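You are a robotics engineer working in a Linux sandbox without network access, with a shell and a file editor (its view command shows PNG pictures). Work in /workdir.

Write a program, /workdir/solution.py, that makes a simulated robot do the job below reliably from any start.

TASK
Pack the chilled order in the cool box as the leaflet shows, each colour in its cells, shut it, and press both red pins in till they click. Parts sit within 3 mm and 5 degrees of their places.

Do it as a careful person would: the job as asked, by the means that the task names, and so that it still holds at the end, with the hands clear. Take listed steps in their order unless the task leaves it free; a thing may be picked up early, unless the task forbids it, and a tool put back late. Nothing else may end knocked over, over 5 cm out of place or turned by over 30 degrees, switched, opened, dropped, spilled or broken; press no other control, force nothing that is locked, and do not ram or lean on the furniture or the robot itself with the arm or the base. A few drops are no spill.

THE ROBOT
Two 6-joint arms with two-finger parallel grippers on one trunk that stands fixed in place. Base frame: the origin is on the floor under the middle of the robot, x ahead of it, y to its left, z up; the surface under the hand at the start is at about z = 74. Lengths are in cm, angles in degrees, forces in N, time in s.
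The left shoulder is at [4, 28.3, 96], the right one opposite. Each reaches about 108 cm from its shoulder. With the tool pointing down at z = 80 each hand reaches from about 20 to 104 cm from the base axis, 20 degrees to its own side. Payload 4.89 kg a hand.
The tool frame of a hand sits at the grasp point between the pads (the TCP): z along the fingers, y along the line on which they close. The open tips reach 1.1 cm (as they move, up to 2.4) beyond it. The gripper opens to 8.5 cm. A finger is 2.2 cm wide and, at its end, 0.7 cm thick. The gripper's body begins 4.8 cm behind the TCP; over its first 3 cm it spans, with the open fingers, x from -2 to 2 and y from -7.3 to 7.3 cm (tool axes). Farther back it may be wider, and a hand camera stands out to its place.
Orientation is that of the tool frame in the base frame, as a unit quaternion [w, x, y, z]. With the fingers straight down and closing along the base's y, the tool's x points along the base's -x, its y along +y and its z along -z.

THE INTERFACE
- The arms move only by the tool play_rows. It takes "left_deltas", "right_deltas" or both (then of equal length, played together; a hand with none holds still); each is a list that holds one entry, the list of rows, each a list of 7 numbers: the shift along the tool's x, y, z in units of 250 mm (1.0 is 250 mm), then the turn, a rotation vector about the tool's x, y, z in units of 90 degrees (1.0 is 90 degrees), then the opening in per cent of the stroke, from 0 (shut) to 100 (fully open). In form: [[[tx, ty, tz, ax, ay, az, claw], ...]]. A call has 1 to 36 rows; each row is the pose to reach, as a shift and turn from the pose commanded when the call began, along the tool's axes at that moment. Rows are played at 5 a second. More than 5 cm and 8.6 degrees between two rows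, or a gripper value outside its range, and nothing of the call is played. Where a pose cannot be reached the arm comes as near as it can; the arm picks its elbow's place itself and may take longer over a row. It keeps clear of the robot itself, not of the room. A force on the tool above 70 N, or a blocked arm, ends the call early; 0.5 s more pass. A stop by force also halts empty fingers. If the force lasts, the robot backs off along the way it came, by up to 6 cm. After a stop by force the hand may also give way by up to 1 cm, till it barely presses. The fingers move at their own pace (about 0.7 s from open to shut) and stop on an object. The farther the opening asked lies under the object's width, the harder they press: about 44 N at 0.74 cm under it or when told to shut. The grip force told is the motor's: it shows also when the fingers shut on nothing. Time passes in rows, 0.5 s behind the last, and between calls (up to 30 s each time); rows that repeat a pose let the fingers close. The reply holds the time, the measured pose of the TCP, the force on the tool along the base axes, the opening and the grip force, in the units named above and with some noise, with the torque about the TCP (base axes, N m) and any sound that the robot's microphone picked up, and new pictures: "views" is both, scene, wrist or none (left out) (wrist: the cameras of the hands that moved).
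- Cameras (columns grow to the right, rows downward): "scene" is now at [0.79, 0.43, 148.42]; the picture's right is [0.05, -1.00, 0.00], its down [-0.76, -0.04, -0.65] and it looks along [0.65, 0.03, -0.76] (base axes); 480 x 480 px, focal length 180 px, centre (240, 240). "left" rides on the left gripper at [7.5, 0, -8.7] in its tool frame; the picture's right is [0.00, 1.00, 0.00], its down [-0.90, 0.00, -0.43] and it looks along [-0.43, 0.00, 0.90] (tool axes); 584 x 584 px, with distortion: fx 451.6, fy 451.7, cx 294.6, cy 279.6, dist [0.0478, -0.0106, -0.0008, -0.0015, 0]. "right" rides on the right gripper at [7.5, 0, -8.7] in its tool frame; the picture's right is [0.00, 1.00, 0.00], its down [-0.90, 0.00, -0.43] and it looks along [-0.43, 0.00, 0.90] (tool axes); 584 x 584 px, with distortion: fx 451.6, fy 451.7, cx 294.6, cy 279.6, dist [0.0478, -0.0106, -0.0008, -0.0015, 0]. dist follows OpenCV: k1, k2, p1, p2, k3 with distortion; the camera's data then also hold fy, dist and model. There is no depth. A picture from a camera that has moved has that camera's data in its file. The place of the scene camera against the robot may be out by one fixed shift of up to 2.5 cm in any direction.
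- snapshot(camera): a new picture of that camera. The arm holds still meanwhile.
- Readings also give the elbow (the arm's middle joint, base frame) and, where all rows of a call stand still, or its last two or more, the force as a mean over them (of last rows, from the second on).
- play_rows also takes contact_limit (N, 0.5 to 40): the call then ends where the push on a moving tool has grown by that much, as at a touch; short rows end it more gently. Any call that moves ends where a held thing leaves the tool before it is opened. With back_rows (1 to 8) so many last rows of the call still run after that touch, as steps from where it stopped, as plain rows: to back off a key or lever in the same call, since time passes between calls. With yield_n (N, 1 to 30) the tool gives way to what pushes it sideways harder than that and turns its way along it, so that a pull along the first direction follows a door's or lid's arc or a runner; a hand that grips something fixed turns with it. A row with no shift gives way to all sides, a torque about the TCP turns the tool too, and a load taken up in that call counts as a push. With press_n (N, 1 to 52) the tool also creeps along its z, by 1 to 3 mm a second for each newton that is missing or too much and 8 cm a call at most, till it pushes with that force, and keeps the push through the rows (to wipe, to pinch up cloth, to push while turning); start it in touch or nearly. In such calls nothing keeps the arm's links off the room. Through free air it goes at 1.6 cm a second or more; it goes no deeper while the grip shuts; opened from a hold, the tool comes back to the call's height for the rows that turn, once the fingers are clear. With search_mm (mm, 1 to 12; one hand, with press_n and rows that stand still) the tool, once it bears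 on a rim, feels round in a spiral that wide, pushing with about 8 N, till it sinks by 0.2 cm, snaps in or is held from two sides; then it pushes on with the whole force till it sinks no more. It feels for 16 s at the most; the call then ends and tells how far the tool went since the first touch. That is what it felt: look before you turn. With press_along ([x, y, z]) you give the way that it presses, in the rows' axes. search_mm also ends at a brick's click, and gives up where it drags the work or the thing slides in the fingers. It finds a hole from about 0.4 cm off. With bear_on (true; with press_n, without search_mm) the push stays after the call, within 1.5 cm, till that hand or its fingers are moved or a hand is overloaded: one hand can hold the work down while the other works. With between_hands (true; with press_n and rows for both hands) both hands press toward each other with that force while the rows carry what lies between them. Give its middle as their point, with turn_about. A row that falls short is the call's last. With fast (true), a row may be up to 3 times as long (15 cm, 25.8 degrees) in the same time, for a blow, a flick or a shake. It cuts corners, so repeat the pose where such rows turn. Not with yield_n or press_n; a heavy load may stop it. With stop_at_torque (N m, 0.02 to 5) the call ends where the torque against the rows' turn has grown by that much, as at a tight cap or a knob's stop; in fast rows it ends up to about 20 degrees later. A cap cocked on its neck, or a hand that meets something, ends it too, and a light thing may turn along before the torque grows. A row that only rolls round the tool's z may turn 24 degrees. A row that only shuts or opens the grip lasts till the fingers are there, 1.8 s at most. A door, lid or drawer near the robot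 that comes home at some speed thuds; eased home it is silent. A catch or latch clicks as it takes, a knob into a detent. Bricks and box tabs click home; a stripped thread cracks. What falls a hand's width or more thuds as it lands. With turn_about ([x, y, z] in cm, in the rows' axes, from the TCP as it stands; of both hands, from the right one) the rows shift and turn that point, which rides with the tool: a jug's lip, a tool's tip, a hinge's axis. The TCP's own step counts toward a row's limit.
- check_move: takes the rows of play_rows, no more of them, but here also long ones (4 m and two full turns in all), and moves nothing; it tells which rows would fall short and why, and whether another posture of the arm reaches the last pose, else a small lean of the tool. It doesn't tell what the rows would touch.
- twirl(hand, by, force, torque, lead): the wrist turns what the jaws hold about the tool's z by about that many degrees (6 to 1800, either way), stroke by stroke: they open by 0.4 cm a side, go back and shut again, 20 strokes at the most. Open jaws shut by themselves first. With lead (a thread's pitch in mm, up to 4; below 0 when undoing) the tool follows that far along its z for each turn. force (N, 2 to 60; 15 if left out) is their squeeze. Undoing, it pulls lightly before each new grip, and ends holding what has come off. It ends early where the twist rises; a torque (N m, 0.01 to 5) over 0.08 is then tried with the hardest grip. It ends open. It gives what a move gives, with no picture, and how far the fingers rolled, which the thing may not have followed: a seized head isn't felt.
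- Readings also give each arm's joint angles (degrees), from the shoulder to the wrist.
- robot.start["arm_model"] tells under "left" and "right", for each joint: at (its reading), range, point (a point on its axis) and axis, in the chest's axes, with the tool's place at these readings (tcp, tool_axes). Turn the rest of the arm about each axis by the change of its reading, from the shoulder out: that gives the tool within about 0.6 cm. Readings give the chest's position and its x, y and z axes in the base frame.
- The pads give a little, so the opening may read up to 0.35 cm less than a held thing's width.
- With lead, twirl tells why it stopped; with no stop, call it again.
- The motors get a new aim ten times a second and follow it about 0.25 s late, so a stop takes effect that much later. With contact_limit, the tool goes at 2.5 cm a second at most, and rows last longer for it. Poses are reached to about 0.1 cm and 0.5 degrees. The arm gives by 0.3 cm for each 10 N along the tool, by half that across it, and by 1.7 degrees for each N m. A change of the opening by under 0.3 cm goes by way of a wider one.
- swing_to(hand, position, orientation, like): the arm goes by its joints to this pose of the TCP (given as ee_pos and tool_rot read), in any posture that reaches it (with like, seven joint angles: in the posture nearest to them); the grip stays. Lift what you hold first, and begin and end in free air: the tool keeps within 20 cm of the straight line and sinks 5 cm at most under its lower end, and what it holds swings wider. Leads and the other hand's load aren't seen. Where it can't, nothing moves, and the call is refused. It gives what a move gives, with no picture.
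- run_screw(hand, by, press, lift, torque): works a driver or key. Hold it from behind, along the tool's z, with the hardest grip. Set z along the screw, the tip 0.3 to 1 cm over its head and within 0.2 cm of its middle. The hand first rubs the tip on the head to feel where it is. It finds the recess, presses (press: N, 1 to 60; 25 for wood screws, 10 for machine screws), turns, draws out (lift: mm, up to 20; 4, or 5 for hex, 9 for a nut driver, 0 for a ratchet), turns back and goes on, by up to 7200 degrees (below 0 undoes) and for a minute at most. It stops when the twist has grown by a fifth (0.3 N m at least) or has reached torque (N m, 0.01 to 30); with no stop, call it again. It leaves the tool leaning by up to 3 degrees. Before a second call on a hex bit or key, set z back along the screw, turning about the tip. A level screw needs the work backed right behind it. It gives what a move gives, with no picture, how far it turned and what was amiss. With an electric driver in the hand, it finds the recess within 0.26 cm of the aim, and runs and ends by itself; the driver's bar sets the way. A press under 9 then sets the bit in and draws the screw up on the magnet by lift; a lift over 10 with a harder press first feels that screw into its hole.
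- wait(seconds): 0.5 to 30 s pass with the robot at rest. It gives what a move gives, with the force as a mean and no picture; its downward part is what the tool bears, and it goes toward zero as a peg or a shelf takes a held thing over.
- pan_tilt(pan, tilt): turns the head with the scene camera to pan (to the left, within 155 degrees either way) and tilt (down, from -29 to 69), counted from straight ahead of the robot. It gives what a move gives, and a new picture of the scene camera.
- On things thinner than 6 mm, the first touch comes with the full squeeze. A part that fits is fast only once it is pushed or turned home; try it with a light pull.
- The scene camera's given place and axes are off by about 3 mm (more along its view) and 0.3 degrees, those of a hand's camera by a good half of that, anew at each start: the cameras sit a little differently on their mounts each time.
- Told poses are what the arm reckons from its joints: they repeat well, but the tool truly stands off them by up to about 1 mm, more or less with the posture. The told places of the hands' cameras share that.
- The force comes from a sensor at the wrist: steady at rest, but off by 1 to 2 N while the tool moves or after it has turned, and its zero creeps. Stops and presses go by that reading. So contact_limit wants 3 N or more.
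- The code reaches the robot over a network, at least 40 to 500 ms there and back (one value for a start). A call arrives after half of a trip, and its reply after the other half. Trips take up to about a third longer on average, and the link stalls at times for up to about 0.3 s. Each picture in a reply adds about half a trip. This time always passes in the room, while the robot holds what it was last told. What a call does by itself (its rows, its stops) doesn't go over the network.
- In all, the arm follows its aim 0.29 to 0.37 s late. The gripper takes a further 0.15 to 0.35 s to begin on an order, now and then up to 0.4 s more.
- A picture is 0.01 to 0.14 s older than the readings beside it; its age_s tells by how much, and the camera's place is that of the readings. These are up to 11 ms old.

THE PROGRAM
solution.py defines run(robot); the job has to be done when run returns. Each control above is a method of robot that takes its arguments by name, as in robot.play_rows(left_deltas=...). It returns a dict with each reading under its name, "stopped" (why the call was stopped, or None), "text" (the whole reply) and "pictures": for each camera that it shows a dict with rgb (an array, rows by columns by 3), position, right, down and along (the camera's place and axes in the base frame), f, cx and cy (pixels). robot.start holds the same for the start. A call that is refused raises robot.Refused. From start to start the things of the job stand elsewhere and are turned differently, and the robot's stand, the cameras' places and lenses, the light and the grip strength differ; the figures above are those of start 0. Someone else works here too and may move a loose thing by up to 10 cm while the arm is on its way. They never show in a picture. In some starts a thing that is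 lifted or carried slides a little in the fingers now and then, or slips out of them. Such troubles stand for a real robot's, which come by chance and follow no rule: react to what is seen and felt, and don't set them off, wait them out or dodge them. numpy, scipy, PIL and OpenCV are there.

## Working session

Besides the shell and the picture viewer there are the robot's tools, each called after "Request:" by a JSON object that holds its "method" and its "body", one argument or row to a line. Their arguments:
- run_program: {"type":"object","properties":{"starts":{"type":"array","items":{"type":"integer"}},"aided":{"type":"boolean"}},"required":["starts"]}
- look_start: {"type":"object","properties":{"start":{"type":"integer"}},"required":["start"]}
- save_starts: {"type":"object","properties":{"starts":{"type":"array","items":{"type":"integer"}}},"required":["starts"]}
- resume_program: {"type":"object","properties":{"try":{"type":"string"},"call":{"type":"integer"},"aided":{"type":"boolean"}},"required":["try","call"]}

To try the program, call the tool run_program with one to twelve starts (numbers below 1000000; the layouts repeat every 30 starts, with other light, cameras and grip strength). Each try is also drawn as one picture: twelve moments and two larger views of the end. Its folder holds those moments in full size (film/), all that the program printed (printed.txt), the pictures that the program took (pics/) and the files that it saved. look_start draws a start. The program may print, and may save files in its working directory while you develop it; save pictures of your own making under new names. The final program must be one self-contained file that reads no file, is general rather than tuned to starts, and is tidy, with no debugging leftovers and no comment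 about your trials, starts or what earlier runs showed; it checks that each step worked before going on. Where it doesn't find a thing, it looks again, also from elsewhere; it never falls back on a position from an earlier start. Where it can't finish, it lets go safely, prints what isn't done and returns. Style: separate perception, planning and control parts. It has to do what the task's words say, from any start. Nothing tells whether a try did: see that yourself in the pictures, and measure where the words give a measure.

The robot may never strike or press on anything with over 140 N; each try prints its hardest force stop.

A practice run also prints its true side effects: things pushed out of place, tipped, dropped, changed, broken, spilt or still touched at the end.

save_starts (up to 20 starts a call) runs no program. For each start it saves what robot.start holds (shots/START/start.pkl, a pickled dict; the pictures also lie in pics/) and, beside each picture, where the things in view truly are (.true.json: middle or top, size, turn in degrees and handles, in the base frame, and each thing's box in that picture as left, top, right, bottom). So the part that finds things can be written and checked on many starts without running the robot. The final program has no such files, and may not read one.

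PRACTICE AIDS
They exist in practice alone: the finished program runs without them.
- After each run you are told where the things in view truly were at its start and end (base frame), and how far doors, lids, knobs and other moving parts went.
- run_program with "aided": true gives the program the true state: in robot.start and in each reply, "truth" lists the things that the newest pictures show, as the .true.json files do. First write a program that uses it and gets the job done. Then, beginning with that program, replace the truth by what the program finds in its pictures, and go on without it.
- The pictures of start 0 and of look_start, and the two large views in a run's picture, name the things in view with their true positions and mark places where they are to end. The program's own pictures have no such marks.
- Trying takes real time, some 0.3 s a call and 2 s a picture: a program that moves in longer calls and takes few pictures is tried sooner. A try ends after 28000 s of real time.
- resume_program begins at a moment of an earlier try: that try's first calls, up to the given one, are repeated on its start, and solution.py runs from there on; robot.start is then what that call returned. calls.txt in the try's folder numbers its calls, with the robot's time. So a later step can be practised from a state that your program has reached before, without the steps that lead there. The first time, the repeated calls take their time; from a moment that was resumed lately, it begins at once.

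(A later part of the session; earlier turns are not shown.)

```bash
cd /workdir && cat src/30_perception.py
```

```text
# ======================================================================================
# Perception: pictures, edge fits, calibration and the search for parts
# ======================================================================================

# Typical log(red / green) and log(blue / green) of each tone under neutral light.
PALETTE = {"white": [(0.0, 0.0)], "mat": [(-0.3, 0.29)], "wood": [(0.2, -0.33)], "brown": [(0.3, -0.44)],
           "ice": [(-1.1, 0.5), (-0.58, 0.33)], "yellow": [(0.09, -0.72), (0.2, -1.1)],
           "orange": [(0.56, -1.25), (0.87, -1.2), (0.55, -0.8)], "red": [(1.45, -0.1), (1.1, -0.15)],
           "green": [(-0.95, -0.8), (-0.28, -1.1), (-0.33, -0.55)], "purple": [(0.95, 0.9), (1.05, 0.4), (0.6, 0.1)]}
TONES = [*PALETTE, "dark", "hole", "ground", "unseen"]
DARKNESS, SIGHT_RANGE = 50.0, 62.0
RESTING_SLACK, PROPPED_SLACK = (0.5, 0.5, 0.08, 0.3, 0.3, 10.0), (0.5, 0.5, 0.5, 10.0, 10.0, 10.0)
HALF_TURNS = [np.eye(4), turn("x", 180), turn("y", 180)]
SEARCH_ORDER = [LID, BROWN, YELLOW, ICE, CARROT, KALE, BEET, LOGGER, PIN]
LOOKS_LIKE = {"wood": ("wood", "brown"), "brown": ("wood", "brown"), "ice": ("ice", "mat"), "hole": ()}


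def tone_numbers(*tones):
    return [TONES.index(other) for tone in tones for other in LOOKS_LIKE.get(tone, (tone,))]


def is_tone(labels, *tones):
    return np.isin(np.arange(len(TONES)), tone_numbers(*tones))[labels]


def chroma(colours):
    logs = np.log(colours + 4.0)
    return logs[..., ::2] - logs[..., 1:2]


def told_pose(picture, tool=None):
    """The camera's pose. A hand's camera is placed by the tool's pose, so that it agrees with the fingers."""
    pose = shift(*picture["position"]) if tool is None else tool @ CAMERA_MOUNT
    axes = np.array([picture["right"], picture["down"], picture["along"]])
    pose[:3, :3] = Rotation.from_matrix(axes.T).as_matrix()
    return pose


class Camera:
    """What is learnt about one camera: its true seat against the told one, and its colour cast."""

    def __init__(self):
        self.correction = np.eye(4)
        self.cast = np.array([-0.09, 0.02])


class View:
    """One picture, freed of distortion. A hand's picture comes with its tool pose and finger opening."""

    def __init__(self, picture, camera, tool=None, opening=STROKE):
        self.camera, self.tool, self.opening = camera, tool, opening
        self.told = told_pose(picture, tool)
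        self.focal = np.array([picture["f"], picture.get("fy", picture["f"])])
        self.centre = np.array([picture["cx"], picture["cy"]])
        lens = np.array([[self.focal[0], 0, self.centre[0]], [0, self.focal[1], self.centre[1]], [0, 0, 1]])
        rgb = np.asarray(picture["rgb"], np.float32)
        self.size = rgb.shape[1::-1]
        maps = cv2.initUndistortRectifyMap(lens, np.array(picture.get("dist", np.zeros(5))), None, lens, self.size,
                                           cv2.CV_32FC1)
        self.image = cv2.remap(cv2.GaussianBlur(rgb, (0, 0), 0.8), *maps, cv2.INTER_LINEAR, borderValue=(-1e6,) * 3)
        self.clear = (self.image[..., 0] >= 0).astype(np.uint8)
        self.image = np.maximum(self.image, 0.0)
        if tool is not None:
            self.blank_hand()
        self.clear = cv2.erode(self.clear, np.ones((5, 5)), borderValue=0)

    @property
    def pose(self):
        return self.told @ self.camera.correction

    @property
    def eye(self):
        return self.pose[:3, 3]

    @cached_property
    def labels(self):
        """The number of each pixel's tone."""
        tint = chroma(self.image) - self.camera.cast.astype(np.float32)
        labels, nearest = np.zeros(self.clear.shape, np.uint8), np.full(self.clear.shape, np.inf, np.float32)
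        for number, samples in enumerate(PALETTE.values()):
            for red, blue in samples:
                apart = (tint[..., 0] - red) ** 2 + (tint[..., 1] - blue) ** 2
                labels[apart < nearest] = number
                nearest = np.minimum(nearest, apart)
        labels[(np.linalg.norm(tint, axis=-1) < 0.3) & (self.image[..., 1] < DARKNESS)] = TONES.index("dark")
        labels[self.clear == 0] = TONES.index("unseen")
        return labels

    def project(self, points, pose=None):
        """The pixels at which points (... x 3) are seen, from the camera's pose or from another one."""
        pose = self.pose if pose is None else pose
        local = (points - pose[:3, 3]) @ pose[:3, :3]
        return local[..., :2] / np.maximum(local[..., 2:], 0.05) * self.focal + self.centre

    def spot(self, pixel, heights):
        """The points at the given heights that are seen at a pixel."""
        sight = self.pose[:3, :3] @ (*((pixel - self.centre) / self.focal), 1.0)
        return self.eye + np.multiply.outer((heights - self.eye[2]) / sight[2], sight)

    def lookup(self, plane, pixels):
        """The values of a picture plane at the pixels; those outside count as on its border."""
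        column, row = np.moveaxis(np.clip(np.rint(pixels), 0, np.subtract(self.size, 1)).astype(int), -1, 0)
        return plane[row, column]

    def outline(self, *clouds, margin=0):
        """Which pixels show the convex hull of one of the clouds of points."""
        plane = np.zeros(self.size[::-1], np.uint8)
        for points in clouds:
            ahead = points[(points - self.eye) @ self.pose[:3, 2] > 0.5]
            if len(ahead) > 2:
                cv2.fillConvexPoly(plane, cv2.convexHull(np.rint(self.project(ahead)).astype(np.int32)), 1)
        return cv2.dilate(plane, np.ones((2 * margin + 1,) * 2)) > 0

    def blank_hand(self):
        half, tip = self.opening / 2, fingertip(self.opening)
        for s in (-1, 1):
            pad = product(both(1.15), (s * (half - 0.05), s * (half + 0.8)), (tip + 0.05, tip - 4.0))
            back = product(both(0.8), (s * half, s * (half + 1.4)), (tip - 0.8, tip - 4.0))
            links = [(x, s * y, z) for x in both(2.0) for y, z in (
                (half, tip - 4.2), (half + 0.8, tip - 3.6), (half + 3.6, tip - 4.3), (0.4, -6.2), (7.5, -8.0))]
            self.clear[self.outline(*[apply(self.tool, list(points)) for points in (pad, back, links)])] = 0


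def visible_edges(view, body, screens):
    """Points on those outlines and creases of the body that the view shows, with their directions and lengths."""
    rows = body.shape.edge_samples
    sight = unit(apply(inverse(body.pose), [view.eye]) - rows[:, :3])
    first, second = (np.sum(rows[:, k:k + 3] * sight, axis=1) > 0 for k in (6, 9))
    crease = np.sum(rows[:, 6:9] * rows[:, 9:12], axis=1) < 0.6
    rows = rows[(first != second) | (first & crease)]
    rows = rows[view.lookup(view.clear, view.project(apply(body.pose, rows[:, :3]))) > 0]
    for screen in (body, *screens):
        rows = rows[~screen.hides(apply(body.pose, rows[:, :3]), view.eye)]
    return rows[:, :3], rows[:, 3:6], rows[:, 12]


def match_edges(view, body, screens, reach):
    """Pairs points on the body's edges with edges in the picture up to reach pixels away.

    Returns the points (in the body's frame), the pixels found, their normals and weights, and the weight of
    all points that should have shown an edge."""
    points, directions, lengths = visible_edges(view, body, screens)
    if len(points) < 3:
        return np.zeros((0, 3)), np.zeros((0, 2)), np.zeros((0, 2)), np.zeros(0), 0.0
    pixels = view.project(apply(body.pose, points))
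    run = view.project(apply(body.pose, points + lengths[:, None] * directions)) - pixels
    weights = np.minimum(np.linalg.norm(run, axis=1) / 5, 1.0)
    along = unit(run)
    normals = along[:, ::-1] * (-1, 1)
    step, local = 0.5, min(reach, 3.5)
    offsets = np.arange(-np.ceil(reach + 3), np.ceil(reach + 3) + step / 2, step)
    lines = pixels[:, None] + offsets[:, None] * normals[:, None]
    profile = sum(cv2.remap(view.image, (lines + k * along[:, None]).astype(np.float32), None, cv2.INTER_LINEAR)
                  for k in (-1.5, 0.0, 1.5)) / 3
    strength = np.linalg.norm(np.gradient(profile, step, axis=1) / np.sqrt(profile + 20.0), axis=-1)
    strength *= view.lookup(view.clear, lines)
    expected = np.zeros(len(points))
    if reach > local:
        grid = np.arange(-np.ceil(reach), reach + 1)
        shifts = np.array([d for d in product(grid, grid) if np.hypot(*d) <= reach])
        slots = np.rint((normals @ shifts.T - offsets[0]) / step).astype(int)
        votes = weights @ np.take_along_axis(np.tanh(strength / 1.5), slots, axis=1)
        expected = normals @ shifts[np.argmax(votes * (1 - 0.1 * np.sum(shifts ** 2, axis=1) / reach ** 2))]
    before, middle, after = strength[:, :-2], strength[:, 1:-1], strength[:, 2:]
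    apart = (offsets[1:-1] - expected[:, None]) / local
    peaks = (middle >= before) & (middle > after) & (before * after > 0) & (middle > 0.3) & (np.abs(apart) <= 1)
    best = np.arange(len(points)), np.argmax(peaks * np.sqrt(middle) * np.exp(-apart ** 2), axis=1)
    bend = np.maximum(2 * middle[best] - before[best] - after[best], 1e-6)
    found = pixels + (offsets[1:-1][best[1]] + step * (after[best] - before[best]) / (2 * bend))[:, None] * normals
    good = peaks[best]
    return points[good], found[good], normals[good], weights[good], weights.sum()


def fit_edges(views, body, slack, screens=(), reach=0.6, pivot=None, camera_slack=np.zeros(6)):
    """Moves the body until its edges lie on those in the views, which may be up to reach cm off.

    slack tells how far it may shift (cm) and turn (degrees) along the axes of the pivot, and camera_slack
    the same for the views' camera, whose correction is then changed too.
    Returns the new pose and the share of its edges that the views confirm."""
    pivot = shift(*body.middle) if pivot is None else pivot
    scale = np.r_[slack, camera_slack] * np.tile(np.repeat([1.0, np.pi / 180], 3), 2)
    free = np.eye(12)[scale > 0] * scale
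    first_correction = views[0].camera.correction

    def unpack(x):
        steps = x @ free
        return pivot @ twist(steps[:6]) @ inverse(pivot) @ body.pose, twist(steps[6:])

    def misfit(x, matches):
        pose, change = unpack(x)
        return np.concatenate([np.sum((view.project(apply(pose, points), seat @ change) - found) * normals, axis=1)
                               for view, seat, (points, found, normals, _, _) in zip(views, seats, matches)])

    seats = [view.pose for view in views]
    screens = [[screen for screen in screens if screen.may_hide(body, view.eye)] for view in views]
    x = np.zeros(len(free))
    for narrowing in (1.0, 0.4, 0.0, 0.0):
        placed = Body(body.shape, unpack(x)[0])
        matches = [match_edges(view, placed, in_front,
                               max(2.5, narrowing * reach * view.focal[0] / np.linalg.norm(placed.middle - view.eye)))
                   for view, in_front in zip(views, screens)]
        weights = np.concatenate([match[3] for match in matches])
        first = misfit(x, matches)
        slopes = np.stack([(misfit(x + 1e-3 * e, matches) - first) / 1e-3 for e in np.eye(len(x))], axis=1)
        step = np.zeros(len(x))
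        for tolerance in (30.0, 4.0, 2.0, 1.0, 0.7, 0.7)[0 if narrowing else 2:]:
            trust = 0.3 * weights / (1 + ((first + slopes @ step) / tolerance) ** 2)
            step = -np.linalg.solve((slopes.T * trust) @ slopes + np.eye(len(x)), (slopes.T * trust) @ first + x)
        x += step
        if np.any(camera_slack):
            views[0].camera.correction = first_correction @ unpack(x)[1]
    confirmed = weights[np.abs(misfit(x, matches)) < 1.2].sum()
    return unpack(x)[0], confirmed / max(sum(match[4] for match in matches), 1.0)


def agreement(views, labels, shape, poses, tone):
    """How the shape, at each of the poses, agrees with the views' labels.

    Returns a score, the area that shows in the main tone and the area where bare ground shows instead;
    each view counts up to 1."""
    places, normals, tones = shape.patches
    worth = np.full((len(TONES), len(TONES)), -0.15)
    worth[:, TONES.index("ground")] = -1.0
    worth[:, TONES.index("unseen")] = 0.0
    for own in np.unique(tones):
        worth[TONES.index(own), tone_numbers(own)] = 1.0
    expected = np.array([TONES.index(own) for own in tones])
    points, normals = apply(poses, places - 0.1 * normals), normals @ np.swapaxes(poses[:, :3, :3], 1, 2)
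    totals = np.zeros((3, len(poses)))
    for view, plane in zip(views, labels):
        facing = np.maximum(np.einsum("hpk,hk->hp", normals, unit(view.eye - points[:, 0])), 0.0)
        value = worth[expected, view.lookup(plane, view.project(points))]
        totals += np.sum(facing * [value, (value == 1.0) & (tones == tone), value == -1.0], axis=-1) / (len(places) / 4)
    return totals


@dataclass(frozen=True)
class Sighting:
    """A supposed pose of a part, with the share of its edges that show and a score, which is 0 if it is not there."""
    pose: np.ndarray = None
    confirmed: float = 0.0
    score: float = 0.0


class Search:
    """Looks for parts in a set of views. What the known bodies account for is left out of them."""

    def __init__(self, scene, views, known):
        self.scene, self.views, self.known = scene, views, []
        self.labels = [view.labels.copy() for view in views]
        self.chance = np.random.default_rng(0)
        for body in known:
            self.account_for(body)
        for view, labels in zip(views, self.labels):
            table, board = (view.outline(scene.spread(xs, ys, z)) for xs, ys, z in (
                (TABLE_X, TABLE_Y, TABLE_Z), (BOARD_X, BOARD_Y, BOARD_Z)))
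            ground = (board | ~table) & (labels == TONES.index("mat")) | ~board & (labels == TONES.index("wood"))
            labels[ground] = TONES.index("ground")

    def account_for(self, body):
        self.known.append(body)
        for tone in {piece.tone for piece in body.shape.pieces}:
            clouds = [apply(body.pose, piece.corners) for piece in body.shape.pieces if piece.tone == tone]
            for view, labels in zip(self.views, self.labels):
                cover = view.outline(*clouds, margin=2)
                labels[cover] = np.where(is_tone(labels[cover], tone, "dark"), TONES.index("unseen"), labels[cover])

    def showing(self, point):
        """The views that show a point from near enough to tell tones apart, with their labels."""
        pairs = [(view, labels) for view, labels in zip(self.views, self.labels)
                 if np.all(np.abs(view.project(point) / view.size - 0.5) < 0.55)
                 and np.linalg.norm(point - view.eye) < SIGHT_RANGE]
        return [view for view, _ in pairs], [labels for _, labels in pairs]

    def evidence(self, part):
        return agreement(*self.showing(part.middle), part.shape, part.pose[None], part.kind.tone)[:, 0]

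    def judge(self, kind, rivals, slack):
        """Refines supposed poses by the edges and returns the best sighting among them."""
        sightings = [Sighting()]
        for part in (Part(kind, pose) for pose in rivals):
            views, labels = self.showing(part.middle)
            if views:
                pose, confirmed = fit_edges(views, part, slack, self.known)
                score, shown, bare = agreement(views, labels, kind.shape, pose[None], kind.tone)[:, 0]
                if self.scene.on_table(part.middle) and shown > 0.2 and bare < 0.7 * shown and confirmed > 0.45:
                    sightings.append(Sighting(pose, confirmed, max(score, 0.01) * confirmed))
        return max(sightings, key=lambda sighting: sighting.score)

    def blobs(self, kind):
        """Yields views and pixels where the kind's tone shows on the table unaccounted for, thickest first."""
        tried = [np.uint8(~view.outline(self.scene.spread(TABLE_X, TABLE_Y, 78.0))) for view in self.views]
        for _ in range(12):
            best = 0.12 * np.median(kind.shape.high - kind.shape.low), None, None, 0
            for number, (view, labels, done) in enumerate(zip(self.views, self.labels, tried)):
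                mask = cv2.morphologyEx((labels == TONES.index(kind.tone)).astype(np.uint8), cv2.MORPH_CLOSE, np.ones((3, 3)))
                _, depth, _, pixel = cv2.minMaxLoc(cv2.distanceTransform(mask, cv2.DIST_L2, 3) * (done == 0))
                thickness = depth * (view.eye[2] - 78.0) / view.focal[0]
                if thickness > best[0]:
                    best = thickness, number, pixel, depth
            _, number, pixel, depth = best
            if number is None:
                return
            cv2.circle(tried[number], pixel, int(2 * depth), 1, -1)
            yield self.views[number], np.array(pixel, float)

    def resting_guesses(self, kind, view, pixel):
        """Poses on the table or the board in which the part would cover the pixel, in groups of like ones."""
        places, _, tones = kind.shape.patches
        anchors = 0.7 * places[tones == kind.tone][:14] + 0.3 * kind.shape.middle
        for rest, surface in product(kind.rests, (TABLE_Z, BOARD_Z)):
            level = kind.resting(rest, 0.0, 0.0, 0.0, surface)
            for headings in [[0.0]] if kind.is_round and abs(rest[2, 2]) == 1 else np.arange(0, 360, 15).reshape(-1, 3):
                poses = np.repeat(turn("z", np.array(headings)) @ level, len(anchors), axis=0)
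                offsets = apply(poses[::len(anchors)], anchors).reshape(-1, 3)
                poses[:, :3, 3] += view.spot(pixel, offsets[:, 2]) - offsets
                poses = poses[self.scene.may_bear(apply(poses, [kind.shape.middle])[:, 0], surface)]
                if len(poses):
                    yield poses

    def propped_guesses(self, kind, view, pixel, count=12000):
        """Poses of any tilt and height in which the part would cover the pixel, in groups."""
        spots = view.spot(pixel, np.arange(TABLE_Z, 90.0, 0.2))
        odds = 8.0 ** sum(other.lookup(is_tone(labels, kind.tone), other.project(spots))
                          for other, labels in zip(*self.showing(spots[20])))
        places, _, tones = kind.shape.patches
        poses = twist(np.pad(Rotation.random(count, self.chance).as_rotvec(), ((0, 0), (3, 0))))
        anchors = self.chance.choice(places[tones == kind.tone], (count, 1))
        poses[:, :3, 3] = self.chance.choice(spots, count, p=odds / odds.sum()) - apply(poses, anchors)[:, 0]
        return np.array_split(poses, 20)

    def climb(self, kind, poses, views, labels, slack):
        """The pose near the given ones that agrees best with the views, and its score."""
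        stride = np.where(np.greater(slack, 0.4), np.repeat([kind.shape.radius / 7, np.radians(10)], 3), 0.0)
        for spread in np.linspace(1.0, 0.0, np.count_nonzero(stride) ** 2 // 3 + 1):
            scores = agreement(views, labels, kind.shape, poses, kind.tone)[0]
            best = poses[np.argmax(scores)]
            steps = self.chance.normal(size=(60, 6)) * stride * spread * np.arange(60).clip(0, 1)[:, None]
            poses = about(Part(kind, best).middle, twist(steps)) @ best
        return best, scores.max()

    def peaks(self, kind, groups, point, slack):
        """The rival poses that come out best from groups of guesses about a point."""
        views, labels = self.showing(point)
        groups = sorted(groups, key=lambda poses: -agreement(views, labels, kind.shape, poses, kind.tone)[0].max())
        peaks = sorted((self.climb(kind, poses, views, labels, slack) for poses in groups[:6]), key=lambda peak: -peak[1])
        return [pose for pose, height in peaks if height > max(0.1, 0.75 * peaks[0][1])]

    def identify(self, kind, view, pixel):
        """The sighting that best explains a blob. A part is taken to rest on the level unless it clearly does not."""
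        point = view.spot(pixel, 78.0)
        rivals = self.peaks(kind, self.resting_guesses(kind, view, pixel), point, RESTING_SLACK)
        resting = self.judge(kind, rivals, RESTING_SLACK)
        if resting.confirmed > 0.85 or len(self.showing(point)[0]) < 2:
            return resting
        rivals = rivals[:2] + self.peaks(kind, self.propped_guesses(kind, view, pixel), point, PROPPED_SLACK)[:3]
        flips = about(kind.shape.middle, np.array(HALF_TURNS))
        propped = self.judge(kind, [pose @ flip for pose in rivals for flip in flips], PROPPED_SLACK)
        return propped if propped.confirmed > max(0.65, resting.confirmed + 0.08) else resting

    def sightings(self, kind, hints):
        """Yields what is seen at the hinted poses, if beyond doubt, and then at each blob of the kind's tone."""
        for pose in hints:
            sighting = self.judge(kind, [pose], RESTING_SLACK)
            if sighting.confirmed > 0.75:
                yield sighting
        for view, pixel in self.blobs(kind):
            yield self.identify(kind, view, pixel)

    def find(self, kind, count, hints=()):
        """Up to so many more parts of the kind; hints are poses worth trying first."""
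        found = []
        for sighting in self.sightings(kind, hints):
            if sighting.score > 0:
                found.append(Part(kind, sighting.pose))
                self.account_for(found[-1])
                if len(found) == count:
                    break
        return found


def locate_station(view):
    """The station's rough pose, from the colours of board, table, box and leaflet, and the share that fits."""
    level = Scene(np.eye(4))
    ground = level.spread(TABLE_X, TABLE_Y, TABLE_Z, 40)
    ground[:, 2] = [level.surface(point) for point in ground]
    marks = {"wood": ground[ground[:, 2] == TABLE_Z], "mat": ground[ground[:, 2] == BOARD_Z],
             "white": np.vstack([places[normals[:, 2] > 0.3].repeat(3, axis=0)
                                 for places, normals, _ in (BOX.patches, LEAFLET_STAND.patches)])}
    pose, share = shift(75.0), 0.0
    for span, step in ((30.0, 2.0), (3.0, 0.5)):
        offsets = np.arange(-span, span + step / 2, step)
        poses = np.array([pose @ shift(x, y) for x, y in product(offsets, offsets)])
        fitting = sum(view.lookup(is_tone(view.labels, tone), view.project(apply(poses, points))).sum(axis=1)
                      for tone, points in marks.items())
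        pose, share = poses[np.argmax(fitting)], fitting.max() / sum(map(len, marks.values()))
    return pose, share


def locate_box(view, station):
    """The station's pose from one close view of the box, given a rough one, and the share of edges that fit."""
    pose, confirmed = max((fit_edges([view], Body(BOX, station @ shift(x, y)), (2.0, 2.0, 0.5, 0.0, 0.0, 1.0), reach=2.0)
                           for x, y in product((-2.0, 0.0, 2.0), repeat=2)), key=lambda result: result[1])
    return moved(pose, -pose[2, 3] * UP), confirmed


def calibrate(views, station):
    """Sets the correction and colour cast of a hand's camera from its views of the empty box.

    Returns the station's pose as that hand finds it, and the share of the box's edges that fit."""
    camera, results = views[0].camera, []
    for depth in (0.0, 0.3, -0.3):
        camera.correction, pose = shift(z=depth), station
        for reach in (1.2, 0.5):
            pose, confirmed = fit_edges(views, Body(BOX, pose), (1.0, 1.0, 0.03, 0.0, 0.0, 0.5), reach=reach,
                                        camera_slack=(0.15, 0.15, 0.2, 0.25, 0.25, 0.25))
        results.append((confirmed, pose, camera.correction))
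    confirmed, pose, camera.correction = max(results, key=lambda result: result[0])
    rim = apply(pose, list(product(both(7.6), np.linspace(-10, 10, 20), [RIM_Z])))
    colours = [view.lookup(view.image, pixels)[view.lookup(view.clear, pixels) > 0]
               for view in views for pixels in [view.project(rim)]]
    if confirmed > 0.7:
        camera.cast = np.median(chroma(np.vstack(colours)), axis=0)
    return pose, confirmed


def update_parts(scene, views):
    """Checks the loose parts against new views, forgets those that are gone and looks for all that are missing."""
    if not views:
        return
    search = Search(scene, views, scene.bodies(ON_TABLE) + [part for part in scene.parts if part.packed])
    doubtful = []
    for part in [part for part in scene.parts if not part.packed]:
        _, shown, bare = search.evidence(part)
        if bare > 0.15 + 0.4 * shown:
            doubtful.append((part, bare > 0.2 + shown))
            scene.parts.remove(part)
        else:
            search.account_for(part)
    for kind in SEARCH_ORDER:
        missing = scene.missing(kind)
        hints = [part.pose for part, _ in doubtful if part.kind is kind]
        hints += [scene.station @ pose for pose in SOCKETS.get(kind, ())]
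        found = search.find(kind, missing, hints) if missing else []
        scene.parts += found
        unrefuted = [part for part, refuted in doubtful if part.kind is kind and not refuted
                     and all(np.linalg.norm(other.middle - part.middle) > 2.0 for other in found)]
        scene.parts += unrefuted[:missing - len(found)]


def measure_part(scene, part, views):
    """The part's pose from close views, or None if they do not show it about where it is thought to be."""
    slack = (0.3, 0.3, 0.15, 5.0, 5.0, 5.0) if part.is_askew else (0.3, 0.3, 0.08, 0.5, 0.5, 5.0)
    pose, confirmed = fit_edges(views, part, slack, scene.screens(part))
    _, shown, bare = Search(scene, views, scene.screens(part)).evidence(Part(part.kind, pose))
    return pose if confirmed > 0.45 and bare < 0.1 + 0.4 * shown else None


def is_seated(scene, part, views):
    """Whether the views show a part sitting in its place."""
    pose, confirmed = fit_edges(views, part, (0.3, 0.3, 0.3, 3.0, 3.0, 3.0), scene.screens(part), 0.5)
    found = Part(part.kind, pose)
    return confirmed > 0.55 and np.linalg.norm(found.middle - part.middle) < 0.45 and found.tilt < 5.0


def note_seated(scene, views):
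    """Counts those parts as packed that are due and that the views show in an empty place."""
    kind = scene.next_kind()
    for part in scene.loose(kind):
        for number, pose in scene.open_places(kind).items():
            seated = Part(kind, pose)
            if np.linalg.norm(seated.middle - part.middle) < 1.0 and is_seated(scene.without([part]), seated, views):
                part.pose, part.place = pose, number


def measure_load(view, kind, grip, in_hand, turned):
    """The pose of a held part in the tool frame, or None if the view does not show it in the fingers.

    It may have slid down, and also sideways if the hand has turned it over by so many degrees."""
    pads = view.tool @ shift(z=fingertip(grip.width) - grip.depth)
    across = unit(np.cross(view.tool[:3, 1], UP))
    pads[:3, :3] = np.transpose([across, np.cross(UP, across), UP])
    slack = (0.08 + 0.3 * np.sin(np.radians(min(turned, 90.0))), 0.03, 0.3, 2.0 if kind is PIN else 0.3, 2.0 + turned / 30, 0.3)
    if kind in STRIPS:      # seen edge-on, a strip does not show how it lies within its own plane
        slack = (0.02, 0.03, 0.3, 0.3, 0.2, 0.3)
    slides = np.array([0.0, 0.4, 0.8, 1.2])
    fits = [fit_edges([view], Body(kind.shape, moved(view.tool @ in_hand, -slide * UP)), slack, reach=0.4, pivot=pads)
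            for slide in slides]
    pose, confirmed = fits[np.argmax([confirmed for _, confirmed in fits] - slides / 10)]
    return inverse(view.tool) @ pose if confirmed > 0.4 else None


def measure_offered(views, part):
    """The pose of a part that one hand holds out to the other, from the views of both."""
    pose, confirmed = fit_edges(views, part, (0.4, 0.4, 0.4, 4.0, 4.0, 4.0), reach=1.0)
    return pose if confirmed > 0.5 else part.pose


def measure_landmark(scene, view, landmark, held):
    """By how much the landmark stands off its supposed pose for the hand that has this view, as a motion."""
    screens = [body for body in scene.screens() if body.shape is not landmark.shape] + [held]
    pose, confirmed = fit_edges([view], landmark, (0.12, 0.12, 0.04, 0.0, 0.0, 0.25), screens, 0.3)
    return pose @ inverse(landmark.pose) if confirmed > 0.6 else np.eye(4)
```

```bash
cd /workdir && cat src/40_planning.py
```

```text
# ======================================================================================
# Planning: clearance, routes, viewpoints, grasps and the moves that bring a part to its place
# ======================================================================================

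PARKED = {"left": np.array([-22.0, -18.0, 108.0, 90.0, 90.0, 0.0]), "right": np.array([0.0, -25.0, 112.0, 87.0, 90.0, 0.0])}
WIDE_PLAY, CLOSE_PLAY = 1.3, 0.6        # how much wider than the part the fingers are opened
STANDOFF = 3.0                          # the last stretch down to a part, or to the table, is upright
LAST_BIT = 0.3                          # a part may slide down this far into its place by itself
LEANS = np.arange(-135, 136, 7.5)       # of the hand against a part's axis, about the line on which it closes
SPINS = np.arange(0, 360, 15)
SWAY = np.sin(np.arange(18) * np.pi / 3)
MOVE_COST = 3.0                         # of one more move, against the costs of awkward holds
TAKER_BACK, GIVER_BACK = 18.0, 9.0      # how far the hands stand back before and after a hand-over
TAKER_OPENING = 3.0


class Trouble(Exception):
    """A step that did not work out."""


@dataclass(frozen=True)
class Load:
    """A part in the fingers, with its pose in the tool frame."""
    kind: Kind
    grip: Grip
    in_hand: np.ndarray

    @property
    def skin(self):
        return apply(self.in_hand, self.kind.shape.skin)


@dataclass(frozen=True)
class Move:
    """A part is taken by one hand and brought to the target.

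    That may be one of the leaflet's places, or a pose in the air where the other hand takes it over."""
    part: Part
    side: str
    load: Load
    target: np.ndarray
    place: int | None = None
    taken_over: Load | None = None

    @property
    def grasp(self):
        return self.part.pose @ inverse(self.load.in_hand)

    @property
    def delivery(self):
        return self.target @ inverse(self.load.in_hand)


def clearance(side, joints, opening, bodies, load=None, other=None):
    """The smallest gap, up to 3 cm, between the arm (with its load) and the bodies, for each posture."""
    gaps = np.full(len(joints), -np.inf)
    possible = ~np.isnan(joints[:, 0])
    if not possible.any():
        return gaps
    tools = arm_frames(side, joints[possible])[3]
    balls = hand_balls(round(opening, 1))
    if load is not None:
        balls = np.vstack([balls, np.pad(load.skin, ((0, 0), (0, 1)))])
    links, link_radii = link_balls(side, joints[possible])
    centres = np.concatenate([apply(tools, balls[:, :3]), links], axis=1)
    radii = np.r_[balls[:, 3], link_radii]

    def gap_to(mine, theirs, their_radii):
        apart = np.linalg.norm(centres[:, mine, None] - theirs[..., None, :, :], axis=-1)
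        return (apart - radii[mine, None] - their_radii).min(axis=(1, 2))

    big = np.flatnonzero(radii > 0.9)
    gap = np.minimum(3.0, gap_to(big[big < len(balls)], links[:, 10:], link_radii[10:]))
    if other is not None:
        gap = np.minimum(gap, gap_to(big, *other))
    flat, flat_radii = centres.reshape(-1, 3), np.tile(radii, len(centres))
    lows, highs = (flat - flat_radii[:, None] - 3.0).T.copy(), (flat + flat_radii[:, None] + 3.0).T.copy()
    for body in bodies:
        low, high = body.bounds
        near = np.flatnonzero(np.all((lows < high[:, None]) & (highs > low[:, None]), axis=0))
        if len(near):
            np.minimum.at(gap, near // len(radii), body.distance(flat[near], flat_radii[near]))
    gaps[possible] = gap
    return gaps


def arm_balls(side, joints, opening=None):
    """The whole arm as balls for the other arm to keep away from, with a wide berth unless the opening is given."""
    centres, radii = link_balls(side, joints)
    hand = np.array([(0, 0, -4, 11), (0, 0, -13, 11)]) if opening is None else hand_balls(round(opening, 1))
    return np.vstack([centres, apply(arm_frames(side, joints)[3], hand[:, :3])]), np.r_[radii, hand[:, 3]]


def opposite(side):
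    return "left" if side == "right" else "right"


def sweep(side, start, end):
    """Postures on the straight way in joint space, one row of motion apart."""
    tools = arm_frames(side, np.linspace(start, end, 13))[3]
    travel = np.linalg.norm(np.diff(tools[:, :3, 3], axis=0), axis=1).max() * 12
    rotation = np.degrees(Rotation.from_matrix(inverse(tools[:-1])[:, :3, :3] @ tools[1:, :3, :3]).magnitude()).max() * 12
    return np.linspace(start, end, int(max(travel / 4.4, rotation / 7.8)) + 2)[1:]


def lifted(side, tool, rises):
    """The pose raised by each amount, and drawn in toward the shoulder as far as the arm's reach demands.

    Those that the arm cannot reach even so are left out."""
    inward = unit((shoulder(side) - tool[:3, 3]) * (1, 1, 0))
    options = np.tile(tool, (len(rises), 9, 1, 1))
    options[..., :3, 3] += np.multiply.outer(rises, UP + np.outer(np.linspace(0, 1, 9), inward))
    reachable = ~np.isnan(arm_joints(side, options)[..., 0])
    return options[np.arange(len(rises)), reachable.argmax(axis=1)][reachable.any(axis=1)]


def above(tool):
    """The pose from which open fingers come down around a part: as nearly straight above as their slant allows."""
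    closing = tool[:3, 1]
    return moved(tool, STANDOFF * unit(UP - closing[2] * closing))


def ledge(scene, side, kind, pose):
    """The offset from a strip's place to a ledge beside it, which is level with the mouth that its ends must enter."""
    x, y, _ = scene.local([pose[:3, 3]])[0]
    offset = (np.sign(x), 0.0, WALL_Z - FLOOR_Z) if kind is BROWN else (0.0, SIDES[side] * LIP_Y - y, LIP_Z - FLOOR_Z)
    return scene.station[:3, :3] @ offset


def swaying(width, depth):
    """Poses of a strip that sways from side to side as it sinks."""
    return np.array([shift(0.0, width * s, -z) for s, z in zip(SWAY, np.linspace(0.0, depth, len(SWAY)))])


def threading(half_length):
    """Poses of a strip, from one on top of a tight mouth, that wiggle one end in and then the other."""
    corner = half_length, 0.0, 0.0
    dipped = about(corner, turn("y", 4.0))
    first_end = shift(-0.2, 0.0, 0.25) @ swaying(0.12, 0.7) @ dipped
    home = [shift(x, 0.0, -0.45) @ dipped for x in (-0.1, 0.0, 0.1)]
    other_end = shift(0.1, 0.0, -0.45) @ about(corner, turn("z", SWAY) @ turn("y", np.linspace(4.0, 0.0, len(SWAY))))
    return np.array([*first_end, *home, *other_end, shift(0.05, 0.0, -0.6), shift(0.0, 0.0, -0.8)])


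def strain(joints):
    """A cost for postures near a stretched elbow, a folded wrist or the end of the hand's roll."""
    return (np.maximum(0.0, 40.0 - joints[..., 2]) / 12 + np.maximum(0.0, np.abs(joints[..., 4] - 90.0) - 45.0) / 15
            + np.abs(joints[..., 5]) / 400 + np.maximum(0.0, np.abs(joints[..., 5]) - 155.0) / 5)


@lru_cache(maxsize=None)
def grip_frames(kind):
    """The tool's poses in the part's frame for each grip, lean and spin."""
    return np.array([grip.frame @ turn("z", SPINS) @ turn("y", LEANS)[:, None] @ POINTING_DOWN
                     @ shift(z=grip.depth - fingertip(grip.width)) for grip in kind.grips])


def upright_rise(scene, kind, pose):
    """How far a part must go straight up from the pose before it is free."""
    return kind.entry + 1.5 if scene.at_box(pose) or kind is PIN else STANDOFF


class Holds:
    """The cost of each way (side, grip, lean, spin) in which a hand can hold the part at one pose."""

    def __init__(self, planner, part, place=None):
        self.planner, self.part, self.place = planner, part, place
        kind, scene = part.kind, planner.scene
        self.tools = part.pose @ grip_frames(kind)
        self.cost = np.full((len(SIDES), *self.tools.shape[:3]), np.inf)
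        self.checked = set()
        held = part if place is None else Part(kind, moved(part.pose, LAST_BIT * UP))
        bodies = scene.obstacles(part) + [held]
        slant = angle_between(self.tools[..., :3, 2], -UP)
        sensible = (np.abs(self.tools[..., 2, 1]) < (0.2 if kind.is_round else 0.8)) & (slant < 91.0)
        if place is not None:
            sensible &= slant < kind.lean_limit + 1
        for (s, side), (g, grip) in product(enumerate(SIDES), enumerate(kind.grips)):
            usable = sensible[g] & np.isin(SPINS, grip.spins or SPINS)
            tools = held.pose @ grip_frames(kind)[g][usable]
            gaps = planner.gaps(side, tools, grip.width + CLOSE_PLAY, bodies)
            free = gaps > 0.05
            gaps[free] = np.minimum(gaps[free], planner.gaps(side, tools[free], grip.width, bodies[:-1]))
            cost = (slant[g][usable] / 35) ** 2 + strain(arm_joints(side, tools)) + g / 4
            cost += 4 * np.maximum(0.0, 0.4 - gaps)
            cost += sum(2.0 * (np.abs(tools - tool).max(axis=(1, 2)) < 0.6) for tool in planner.spoilt)
            if not scene.at_box(part.pose):
                cost[free] += planner.gaps(side, tools[free], grip.width + WIDE_PLAY, bodies[:-1]) < 0.1
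            self.cost[s, g][usable] = np.where(gaps > 0.05, cost, np.inf)

    def load(self, key, spin):
        kind = self.part.kind
        return Load(kind, kind.grips[key[1]], inverse(grip_frames(kind)[key[1:]][spin]))

    def best_spin(self, key):
        """The cheapest spin for a side, grip and lean, or None if it proves to have no way out and is struck."""
        spin = np.argmin(self.cost[key])
        if (key, spin) not in self.checked:
            self.checked.add((key, spin))
            side, tool, load = list(SIDES)[key[0]], self.tools[key[1:]][spin], self.load(key, spin)
            if any(self.planner.way_out(side, tool, load.grip.width + CLOSE_PLAY, carried, self.part) is None
                   for carried in (load, None)):
                self.cost[key][spin] = np.inf
                return None
        return spin

    def move_to(self, other):
        """The cheapest move from this pose to the other one, or None if a hold had to be struck."""
        totals = self.cost.min(axis=-1) + other.cost.min(axis=-1)
        key = np.unravel_index(np.argmin(totals), totals.shape)
        spins = self.best_spin(key), other.best_spin(key)
        if None in spins:
            return None
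        load = self.load(key, spins[0])
        return Move(self.part, list(SIDES)[key[0]], load, other.tools[key[1:]][spins[1]] @ load.in_hand, other.place)

    def choices(self):
        """Yields the hands and loads that have a way out, the cheapest first."""
        while np.isfinite(self.cost.min()):
            key = np.unravel_index(np.argmin(self.cost), self.cost.shape)[:3]
            spin = self.best_spin(key)
            if spin is not None:
                self.cost[key][spin] = np.inf
                yield list(SIDES)[key[0]], self.load(key, spin)


def cheapest_chain(sources, stopovers, places):
    """The first move and the cost of the cheapest chain of moves from a source, by stopovers, to a place."""
    nodes = sources + stopovers + places
    while True:
        costs = np.array([node.cost.min(axis=-1).ravel() for node in nodes])
        links = np.array([(row + costs).min(axis=1) for row in costs]) + MOVE_COST
        links[:, :len(sources)] = links[len(nodes) - len(places):] = np.inf
        totals, previous, _ = dijkstra(links, indices=range(len(sources)), min_only=True, return_predecessors=True)
        chain = [len(nodes) - len(places) + np.argmin(totals[-len(places):])]
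        if np.isinf(totals[chain[0]]):
            return None, np.inf
        while previous[chain[0]] >= 0:
            chain.insert(0, previous[chain[0]])
        moves = list(takewhile(bool, (nodes[a].move_to(nodes[b]) for a, b in zip(chain, chain[1:]))))
        if len(moves) == len(chain) - 1:
            return moves[0], totals[chain[-1]]


class Planner:
    """Plans for one arm at a time; the other one is taken to be parked."""

    def __init__(self, scene):
        self.scene = scene
        self.spoilt = []        # tool poses at which things went wrong, and which are better not tried again

    def gaps(self, side, tools, opening, bodies, load=None):
        parked = arm_balls(opposite(side), PARKED[opposite(side)])
        return clearance(side, arm_joints(side, tools), opening, bodies, load, parked)

    def transit_bodies(self, without=None):
        return self.scene.obstacles(without) + self.scene.bodies([CLUTTER])

    def route(self, side, start, end, opening, other, load=None):
        """Tool poses that lead from one posture to another above everything on the table."""
        bodies = self.transit_bodies()
        nodes = [start, end]
        for joints in (start, end):
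            nodes += list(arm_joints(side, lifted(side, arm_frames(side, joints)[3], [-4.0, 5.0, 12.0, 20.0])))
        nodes += [np.array([pan, 10.0, 85.0, 95.0, 90.0, roll])
                  for pan in {start[0], end[0], 15.0} for roll in {start[5], end[5]}]

        def gap(postures):
            return clearance(side, postures, opening, bodies, load, other).min()

        for margin in np.minimum((1.2, 0.3), gap(np.array([start, end])) - 0.2):
            queue, settled = [(0, (0,))], set()
            while queue:
                queue.sort()
                rows, way = queue.pop(0)
                if way[-1] in settled or len(way) > 1 and gap(sweep(side, nodes[way[-2]], nodes[way[-1]])) < margin:
                    continue
                if way[-1] == 1:
                    return arm_frames(side, np.vstack([sweep(side, nodes[a], nodes[b]) for a, b in zip(way, way[1:])]))[3]
                settled.add(way[-1])
                queue += [(rows + 1 + len(sweep(side, nodes[way[-1]], nodes[k])), way + (k,))
                          for k in range(len(nodes)) if k not in settled]
        raise Trouble(f"the {side} arm has no free way")

    def opening(self, side, tool, grip, part):
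        """How far to open the fingers around a part: wide where there is room for it."""
        wide = grip.width + WIDE_PLAY
        roomy = self.gaps(side, straight(above(tool), tool, 0.7), wide, self.scene.obstacles(part)).min() > 0.1
        return wide if roomy and not self.scene.at_box(part.pose) else grip.width + CLOSE_PLAY

    def way_out(self, side, tool, opening, load=None, without=None):
        """The two corners of the way from a low pose up to where the hand can travel freely, or None."""
        corner = above(tool) if load is None else moved(tool, upright_rise(self.scene, load.kind, tool @ load.in_hand) * UP)
        tops = lifted(side, corner, np.arange(0.0, 20.0))
        free = np.flatnonzero(self.gaps(side, tops, opening, self.transit_bodies(without), load) > 1.0)
        if not len(free):
            return None
        bodies = self.scene.obstacles(without)
        if min(self.gaps(side, straight(tool, corner, 0.7), opening, bodies).min(),
               self.gaps(side, straight(corner, tops[free[0]], 1.0), opening, bodies, load).min()) < 0.05:
            return None
        return corner, tops[free[0]]

    def viewpoint(self, side, target, distance, like, avoid=()):
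        """A tool pose whose camera sees the target from that distance, turned as nearly as may be like a given one.

        Lines of sight to avoid may be listed. Returns None if there is no such pose."""
        headings, leans, extra = np.array(list(product(range(-180, 180, 10), range(-20, 51, 10), (-3, 0, 5)))).T
        tools = turn("z", headings) @ turn("y", -leans) @ POINTING_DOWN
        sight = (tools @ CAMERA_MOUNT)[:, :3, :3] @ (0.0, -np.sin(np.radians(8)), np.cos(np.radians(8)))
        eyes = target - (distance + extra)[:, None] * sight
        tools[:, :3, 3] = eyes - tools[:, :3, :3] @ CAMERA_MOUNT[:3, 3]
        cost = np.degrees(Rotation.from_matrix(like[:3, :3].T @ tools[:, :3, :3]).magnitude()) / 30
        cost += np.abs(leans) / 25 + np.abs(extra) / 4 + strain(arm_joints(side, tools)) / 2
        for line in avoid:
            cost += np.maximum(0.0, 35.0 - angle_between(sight, line)) / 4
        order = np.argsort(cost)[:np.isfinite(cost).sum()]
        screens = [body for body in self.scene.obstacles() if body.distance(np.array([target]))[0] > 0.5]
        for batch in np.array_split(order, len(order) // 20 + 1):
            for k, gap in zip(batch, self.gaps(side, tools[batch], STROKE, self.transit_bodies())):
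                if gap > 1.5 and not any(body.hides(np.array([target]), eyes[k])[0] for body in screens):
                    return tools[k]
        return None

    def free_spots(self, kind, count):
        """Roomy, level places on the table for a part of the kind, the handiest first."""
        scene, radius = self.scene, kind.shape.radius
        spots = scene.spread((TABLE_X[0] + 9, 0.0), (-45.0, 45.0), 77.5, 30)
        room = np.min([body.distance(spots, far=25.0) for body in scene.obstacles()
                       if body.shape not in (TABLE, BOARD)], axis=0) - radius
        cost = np.maximum(0.0, 5.0 - room) / 2 + np.abs(spots[:, 1] + 8.0) / 25 + np.abs(spots[:, 0] - 58.0) / 15
        cost[(room < 1.0) | (np.abs(scene.off_board(spots)) < radius)] = np.inf
        chosen = []
        while len(chosen) < count and np.isfinite(cost.min()):
            chosen.append(spots[np.argmin(cost)])
            cost[np.linalg.norm(spots - chosen[-1], axis=1) < 12.0] = np.inf
        return chosen

    def stopovers(self, kind, standing):
        """The ways, standing or lying, in which a part may be set down to be taken anew."""
        scene = self.scene
        if standing and kind in SOCKETS:
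            parts = [Part(kind, scene.station @ pose) for pose in SOCKETS[kind]]
            return [part for part in parts if all(other.gap(part) > 0.3 for other in scene.parts)]
        yaws = range(0, 360, 45) if not standing else [0] if kind.is_round else range(0, 180, 45)
        return [Part(kind, kind.resting(rest, *spot[:2], yaw, scene.surface(spot)))
                for spot in self.free_spots(kind, 5 if standing else 3)
                for rest in kind.rests if (rest is UPRIGHT) == standing for yaw in yaws]

    def meeting(self, side, load):
        """A pose in the air at which the other hand can take over a load by its first grip, and that hand's load."""
        kind, other, bodies = load.kind, opposite(side), self.transit_bodies()
        x, y, z, yaw, roll, spin = np.array(list(product(
            (45, 55, 65), (-12, 0, 12), (105, 115), range(0, 360, 20), range(-90, 91, 15), kind.grips[0].spins))).T
        poses = turn("z", yaw) @ turn("x", roll)
        poses[:, :3, 3] = np.transpose([x, y, z])
        holds = grip_frames(kind)[0, np.searchsorted(LEANS, 0), np.searchsorted(SPINS, spin)]
        giver = arm_joints(side, (poses @ inverse(load.in_hand))[:, None] @ [np.eye(4), shift(z=-GIVER_BACK)])
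        taker = arm_joints(other, (poses @ holds)[:, None] @ [np.eye(4), shift(z=-TAKER_BACK)])
        cost = strain(giver).sum(axis=1) + strain(taker).sum(axis=1) + np.abs(np.abs(roll) - 45) / 45 + (y * y) / 300
        wide = load.grip.width + WIDE_PLAY
        for k in np.argsort(cost)[:min(np.isfinite(cost).sum(), 300)]:
            if min(clearance(side, giver[k], wide, bodies, load, arm_balls(other, taker[k, 0], TAKER_OPENING)).min(),
                   clearance(other, taker[k], TAKER_OPENING, bodies, None, arm_balls(side, giver[k, 0], wide)).min(),
                   clearance(other, taker[k, 1:], TAKER_OPENING, [], None, arm_balls(side, giver[k, 0]))[0]) > 0.6:
                return poses[k], Load(kind, kind.grips[0], inverse(holds[k]))
        return None

    def hand_over(self, sources):
        """A move that lifts a fallen strip by its edges and holds it out to the other hand, or None."""
        for holds in sources:
            for side, load in islice(holds.choices(), 8):
                meeting = self.meeting(side, load)
                if meeting:
                    return Move(holds.part, side, load, meeting[0], taken_over=meeting[1])
        return None

    def onward_move(self, parts):
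        """The move that best brings one of the parts toward an empty place, if need be by way of stopovers, or None."""
        kind = parts[0].kind
        sources = [Holds(self, part) for part in parts]
        places = [Holds(self, Part(kind, pose), number) for number, pose in self.scene.open_places(kind).items()]
        move, cost = cheapest_chain(sources, [], places)
        stopovers = []
        for moves, standing in ((2, True), (4, False)):
            if cost > moves * MOVE_COST + 2:
                stopovers += [Holds(self, part) for part in self.stopovers(kind, standing)]
                move, cost = cheapest_chain(sources, stopovers, places)
        return self.hand_over(sources) if move is None and kind in STRIPS else move

    def clearing_move(self, parts):
        """A move that takes away a loose neighbour which keeps the hands from the parts, or None."""
        def apart(other):
            return min(other.distance(part.middle[None], far=30.0)[0] for part in parts)

        neighbours = sorted((other for other in self.scene.parts
                             if not other.packed and other not in parts and apart(other) < 14.0), key=apart)
        if not neighbours or Planner(self.scene.without(neighbours)).onward_move(parts) is None:
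            return None
        for count, other in enumerate(neighbours, 1):
            if Planner(self.scene.without(neighbours[:count])).onward_move(parts):
                for standing in (True, False):
                    away = [Holds(self, spot) for spot in self.stopovers(other.kind, standing) if apart(spot) > 15.0]
                    move = cheapest_chain([Holds(self, other)], [], away)[0] if away else None
                    if move:
                        return move
        return None

    def next_move(self, kind):
        """The next move for a kind of part. One that is at the box but not in its place comes first."""
        parts = self.scene.loose(kind)
        if not parts:
            raise Trouble(f"the {kind.name} is not to be found")
        parts = [part for part in parts if self.scene.at_box(part.pose)] or parts
        move = self.onward_move(parts) or self.clearing_move(parts)
        if move is None:
            raise Trouble(f"no hand can get at the {kind.name}")
        return move

    def move_aside(self, side, load):
        """A move that sets a held part down out of the way, standing if it can be."""
        for standing in (True, False):
            parts = [Part(load.kind, spot.pose @ turn("z", spin)) for spot in self.stopovers(load.kind, standing)
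                     for spin in (SPINS if load.kind.is_round else (0, 180))]
            tools = np.array([part.pose @ inverse(load.in_hand) for part in parts]).reshape(-1, 4, 4)
            cost = angle_between(tools[:, :3, 2], -UP) / 35 + strain(arm_joints(side, tools))
            cost[~(self.gaps(side, tools, load.grip.width + CLOSE_PLAY, self.scene.obstacles()) > 0.05)] = np.inf
            cost[np.abs(tools[:, 2, 1]) > 0.5] = np.inf
            for k in np.argsort(cost)[:np.isfinite(cost).sum()]:
                if self.way_out(side, tools[k], load.grip.width + CLOSE_PLAY, load):
                    return Move(parts[k], side, load, parts[k].pose)
        raise Trouble(f"there is no place to set the {load.kind.name} down")

    def over_free_spot(self, side, load):
        """A pose from which the hand can lower its load onto the bare table, however that hangs."""
        for spot, height in product(self.free_spots(load.kind, 5), (95.0, 102.0)):
            tools = shift(*spot[:2], height) @ turn("z", SPINS) @ POINTING_DOWN
            free = tools[self.gaps(side, tools, load.grip.width, self.transit_bodies(), load) > 1.0]
            if len(free):
                return free[np.argmin(strain(arm_joints(side, free)))]
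        raise Trouble("the table has no free spot")

    def press_pose(self, pin):
        """The hand, and its pose, whose shut fingers best rest on a pin's head."""
        tools = moved(pin.pose, (PIN.shape.high[2] + fingertip(0.0)) * UP) @ turn("z", SPINS) @ POINTING_DOWN
        choices = []
        for side in SIDES:
            gaps = self.gaps(side, moved(tools, -PIN_TRAVEL * UP), 0.0, self.scene.obstacles(pin))
            choices += [(strain(arm_joints(side, tool)) - gap, side, tool) for gap, tool in zip(gaps, tools) if gap > 0.3]
        for _, side, tool in sorted(choices, key=lambda choice: choice[0]):
            if self.way_out(side, tool, 0.0, None, pin):
                return side, tool
        raise Trouble("no hand can get at a pin")
```

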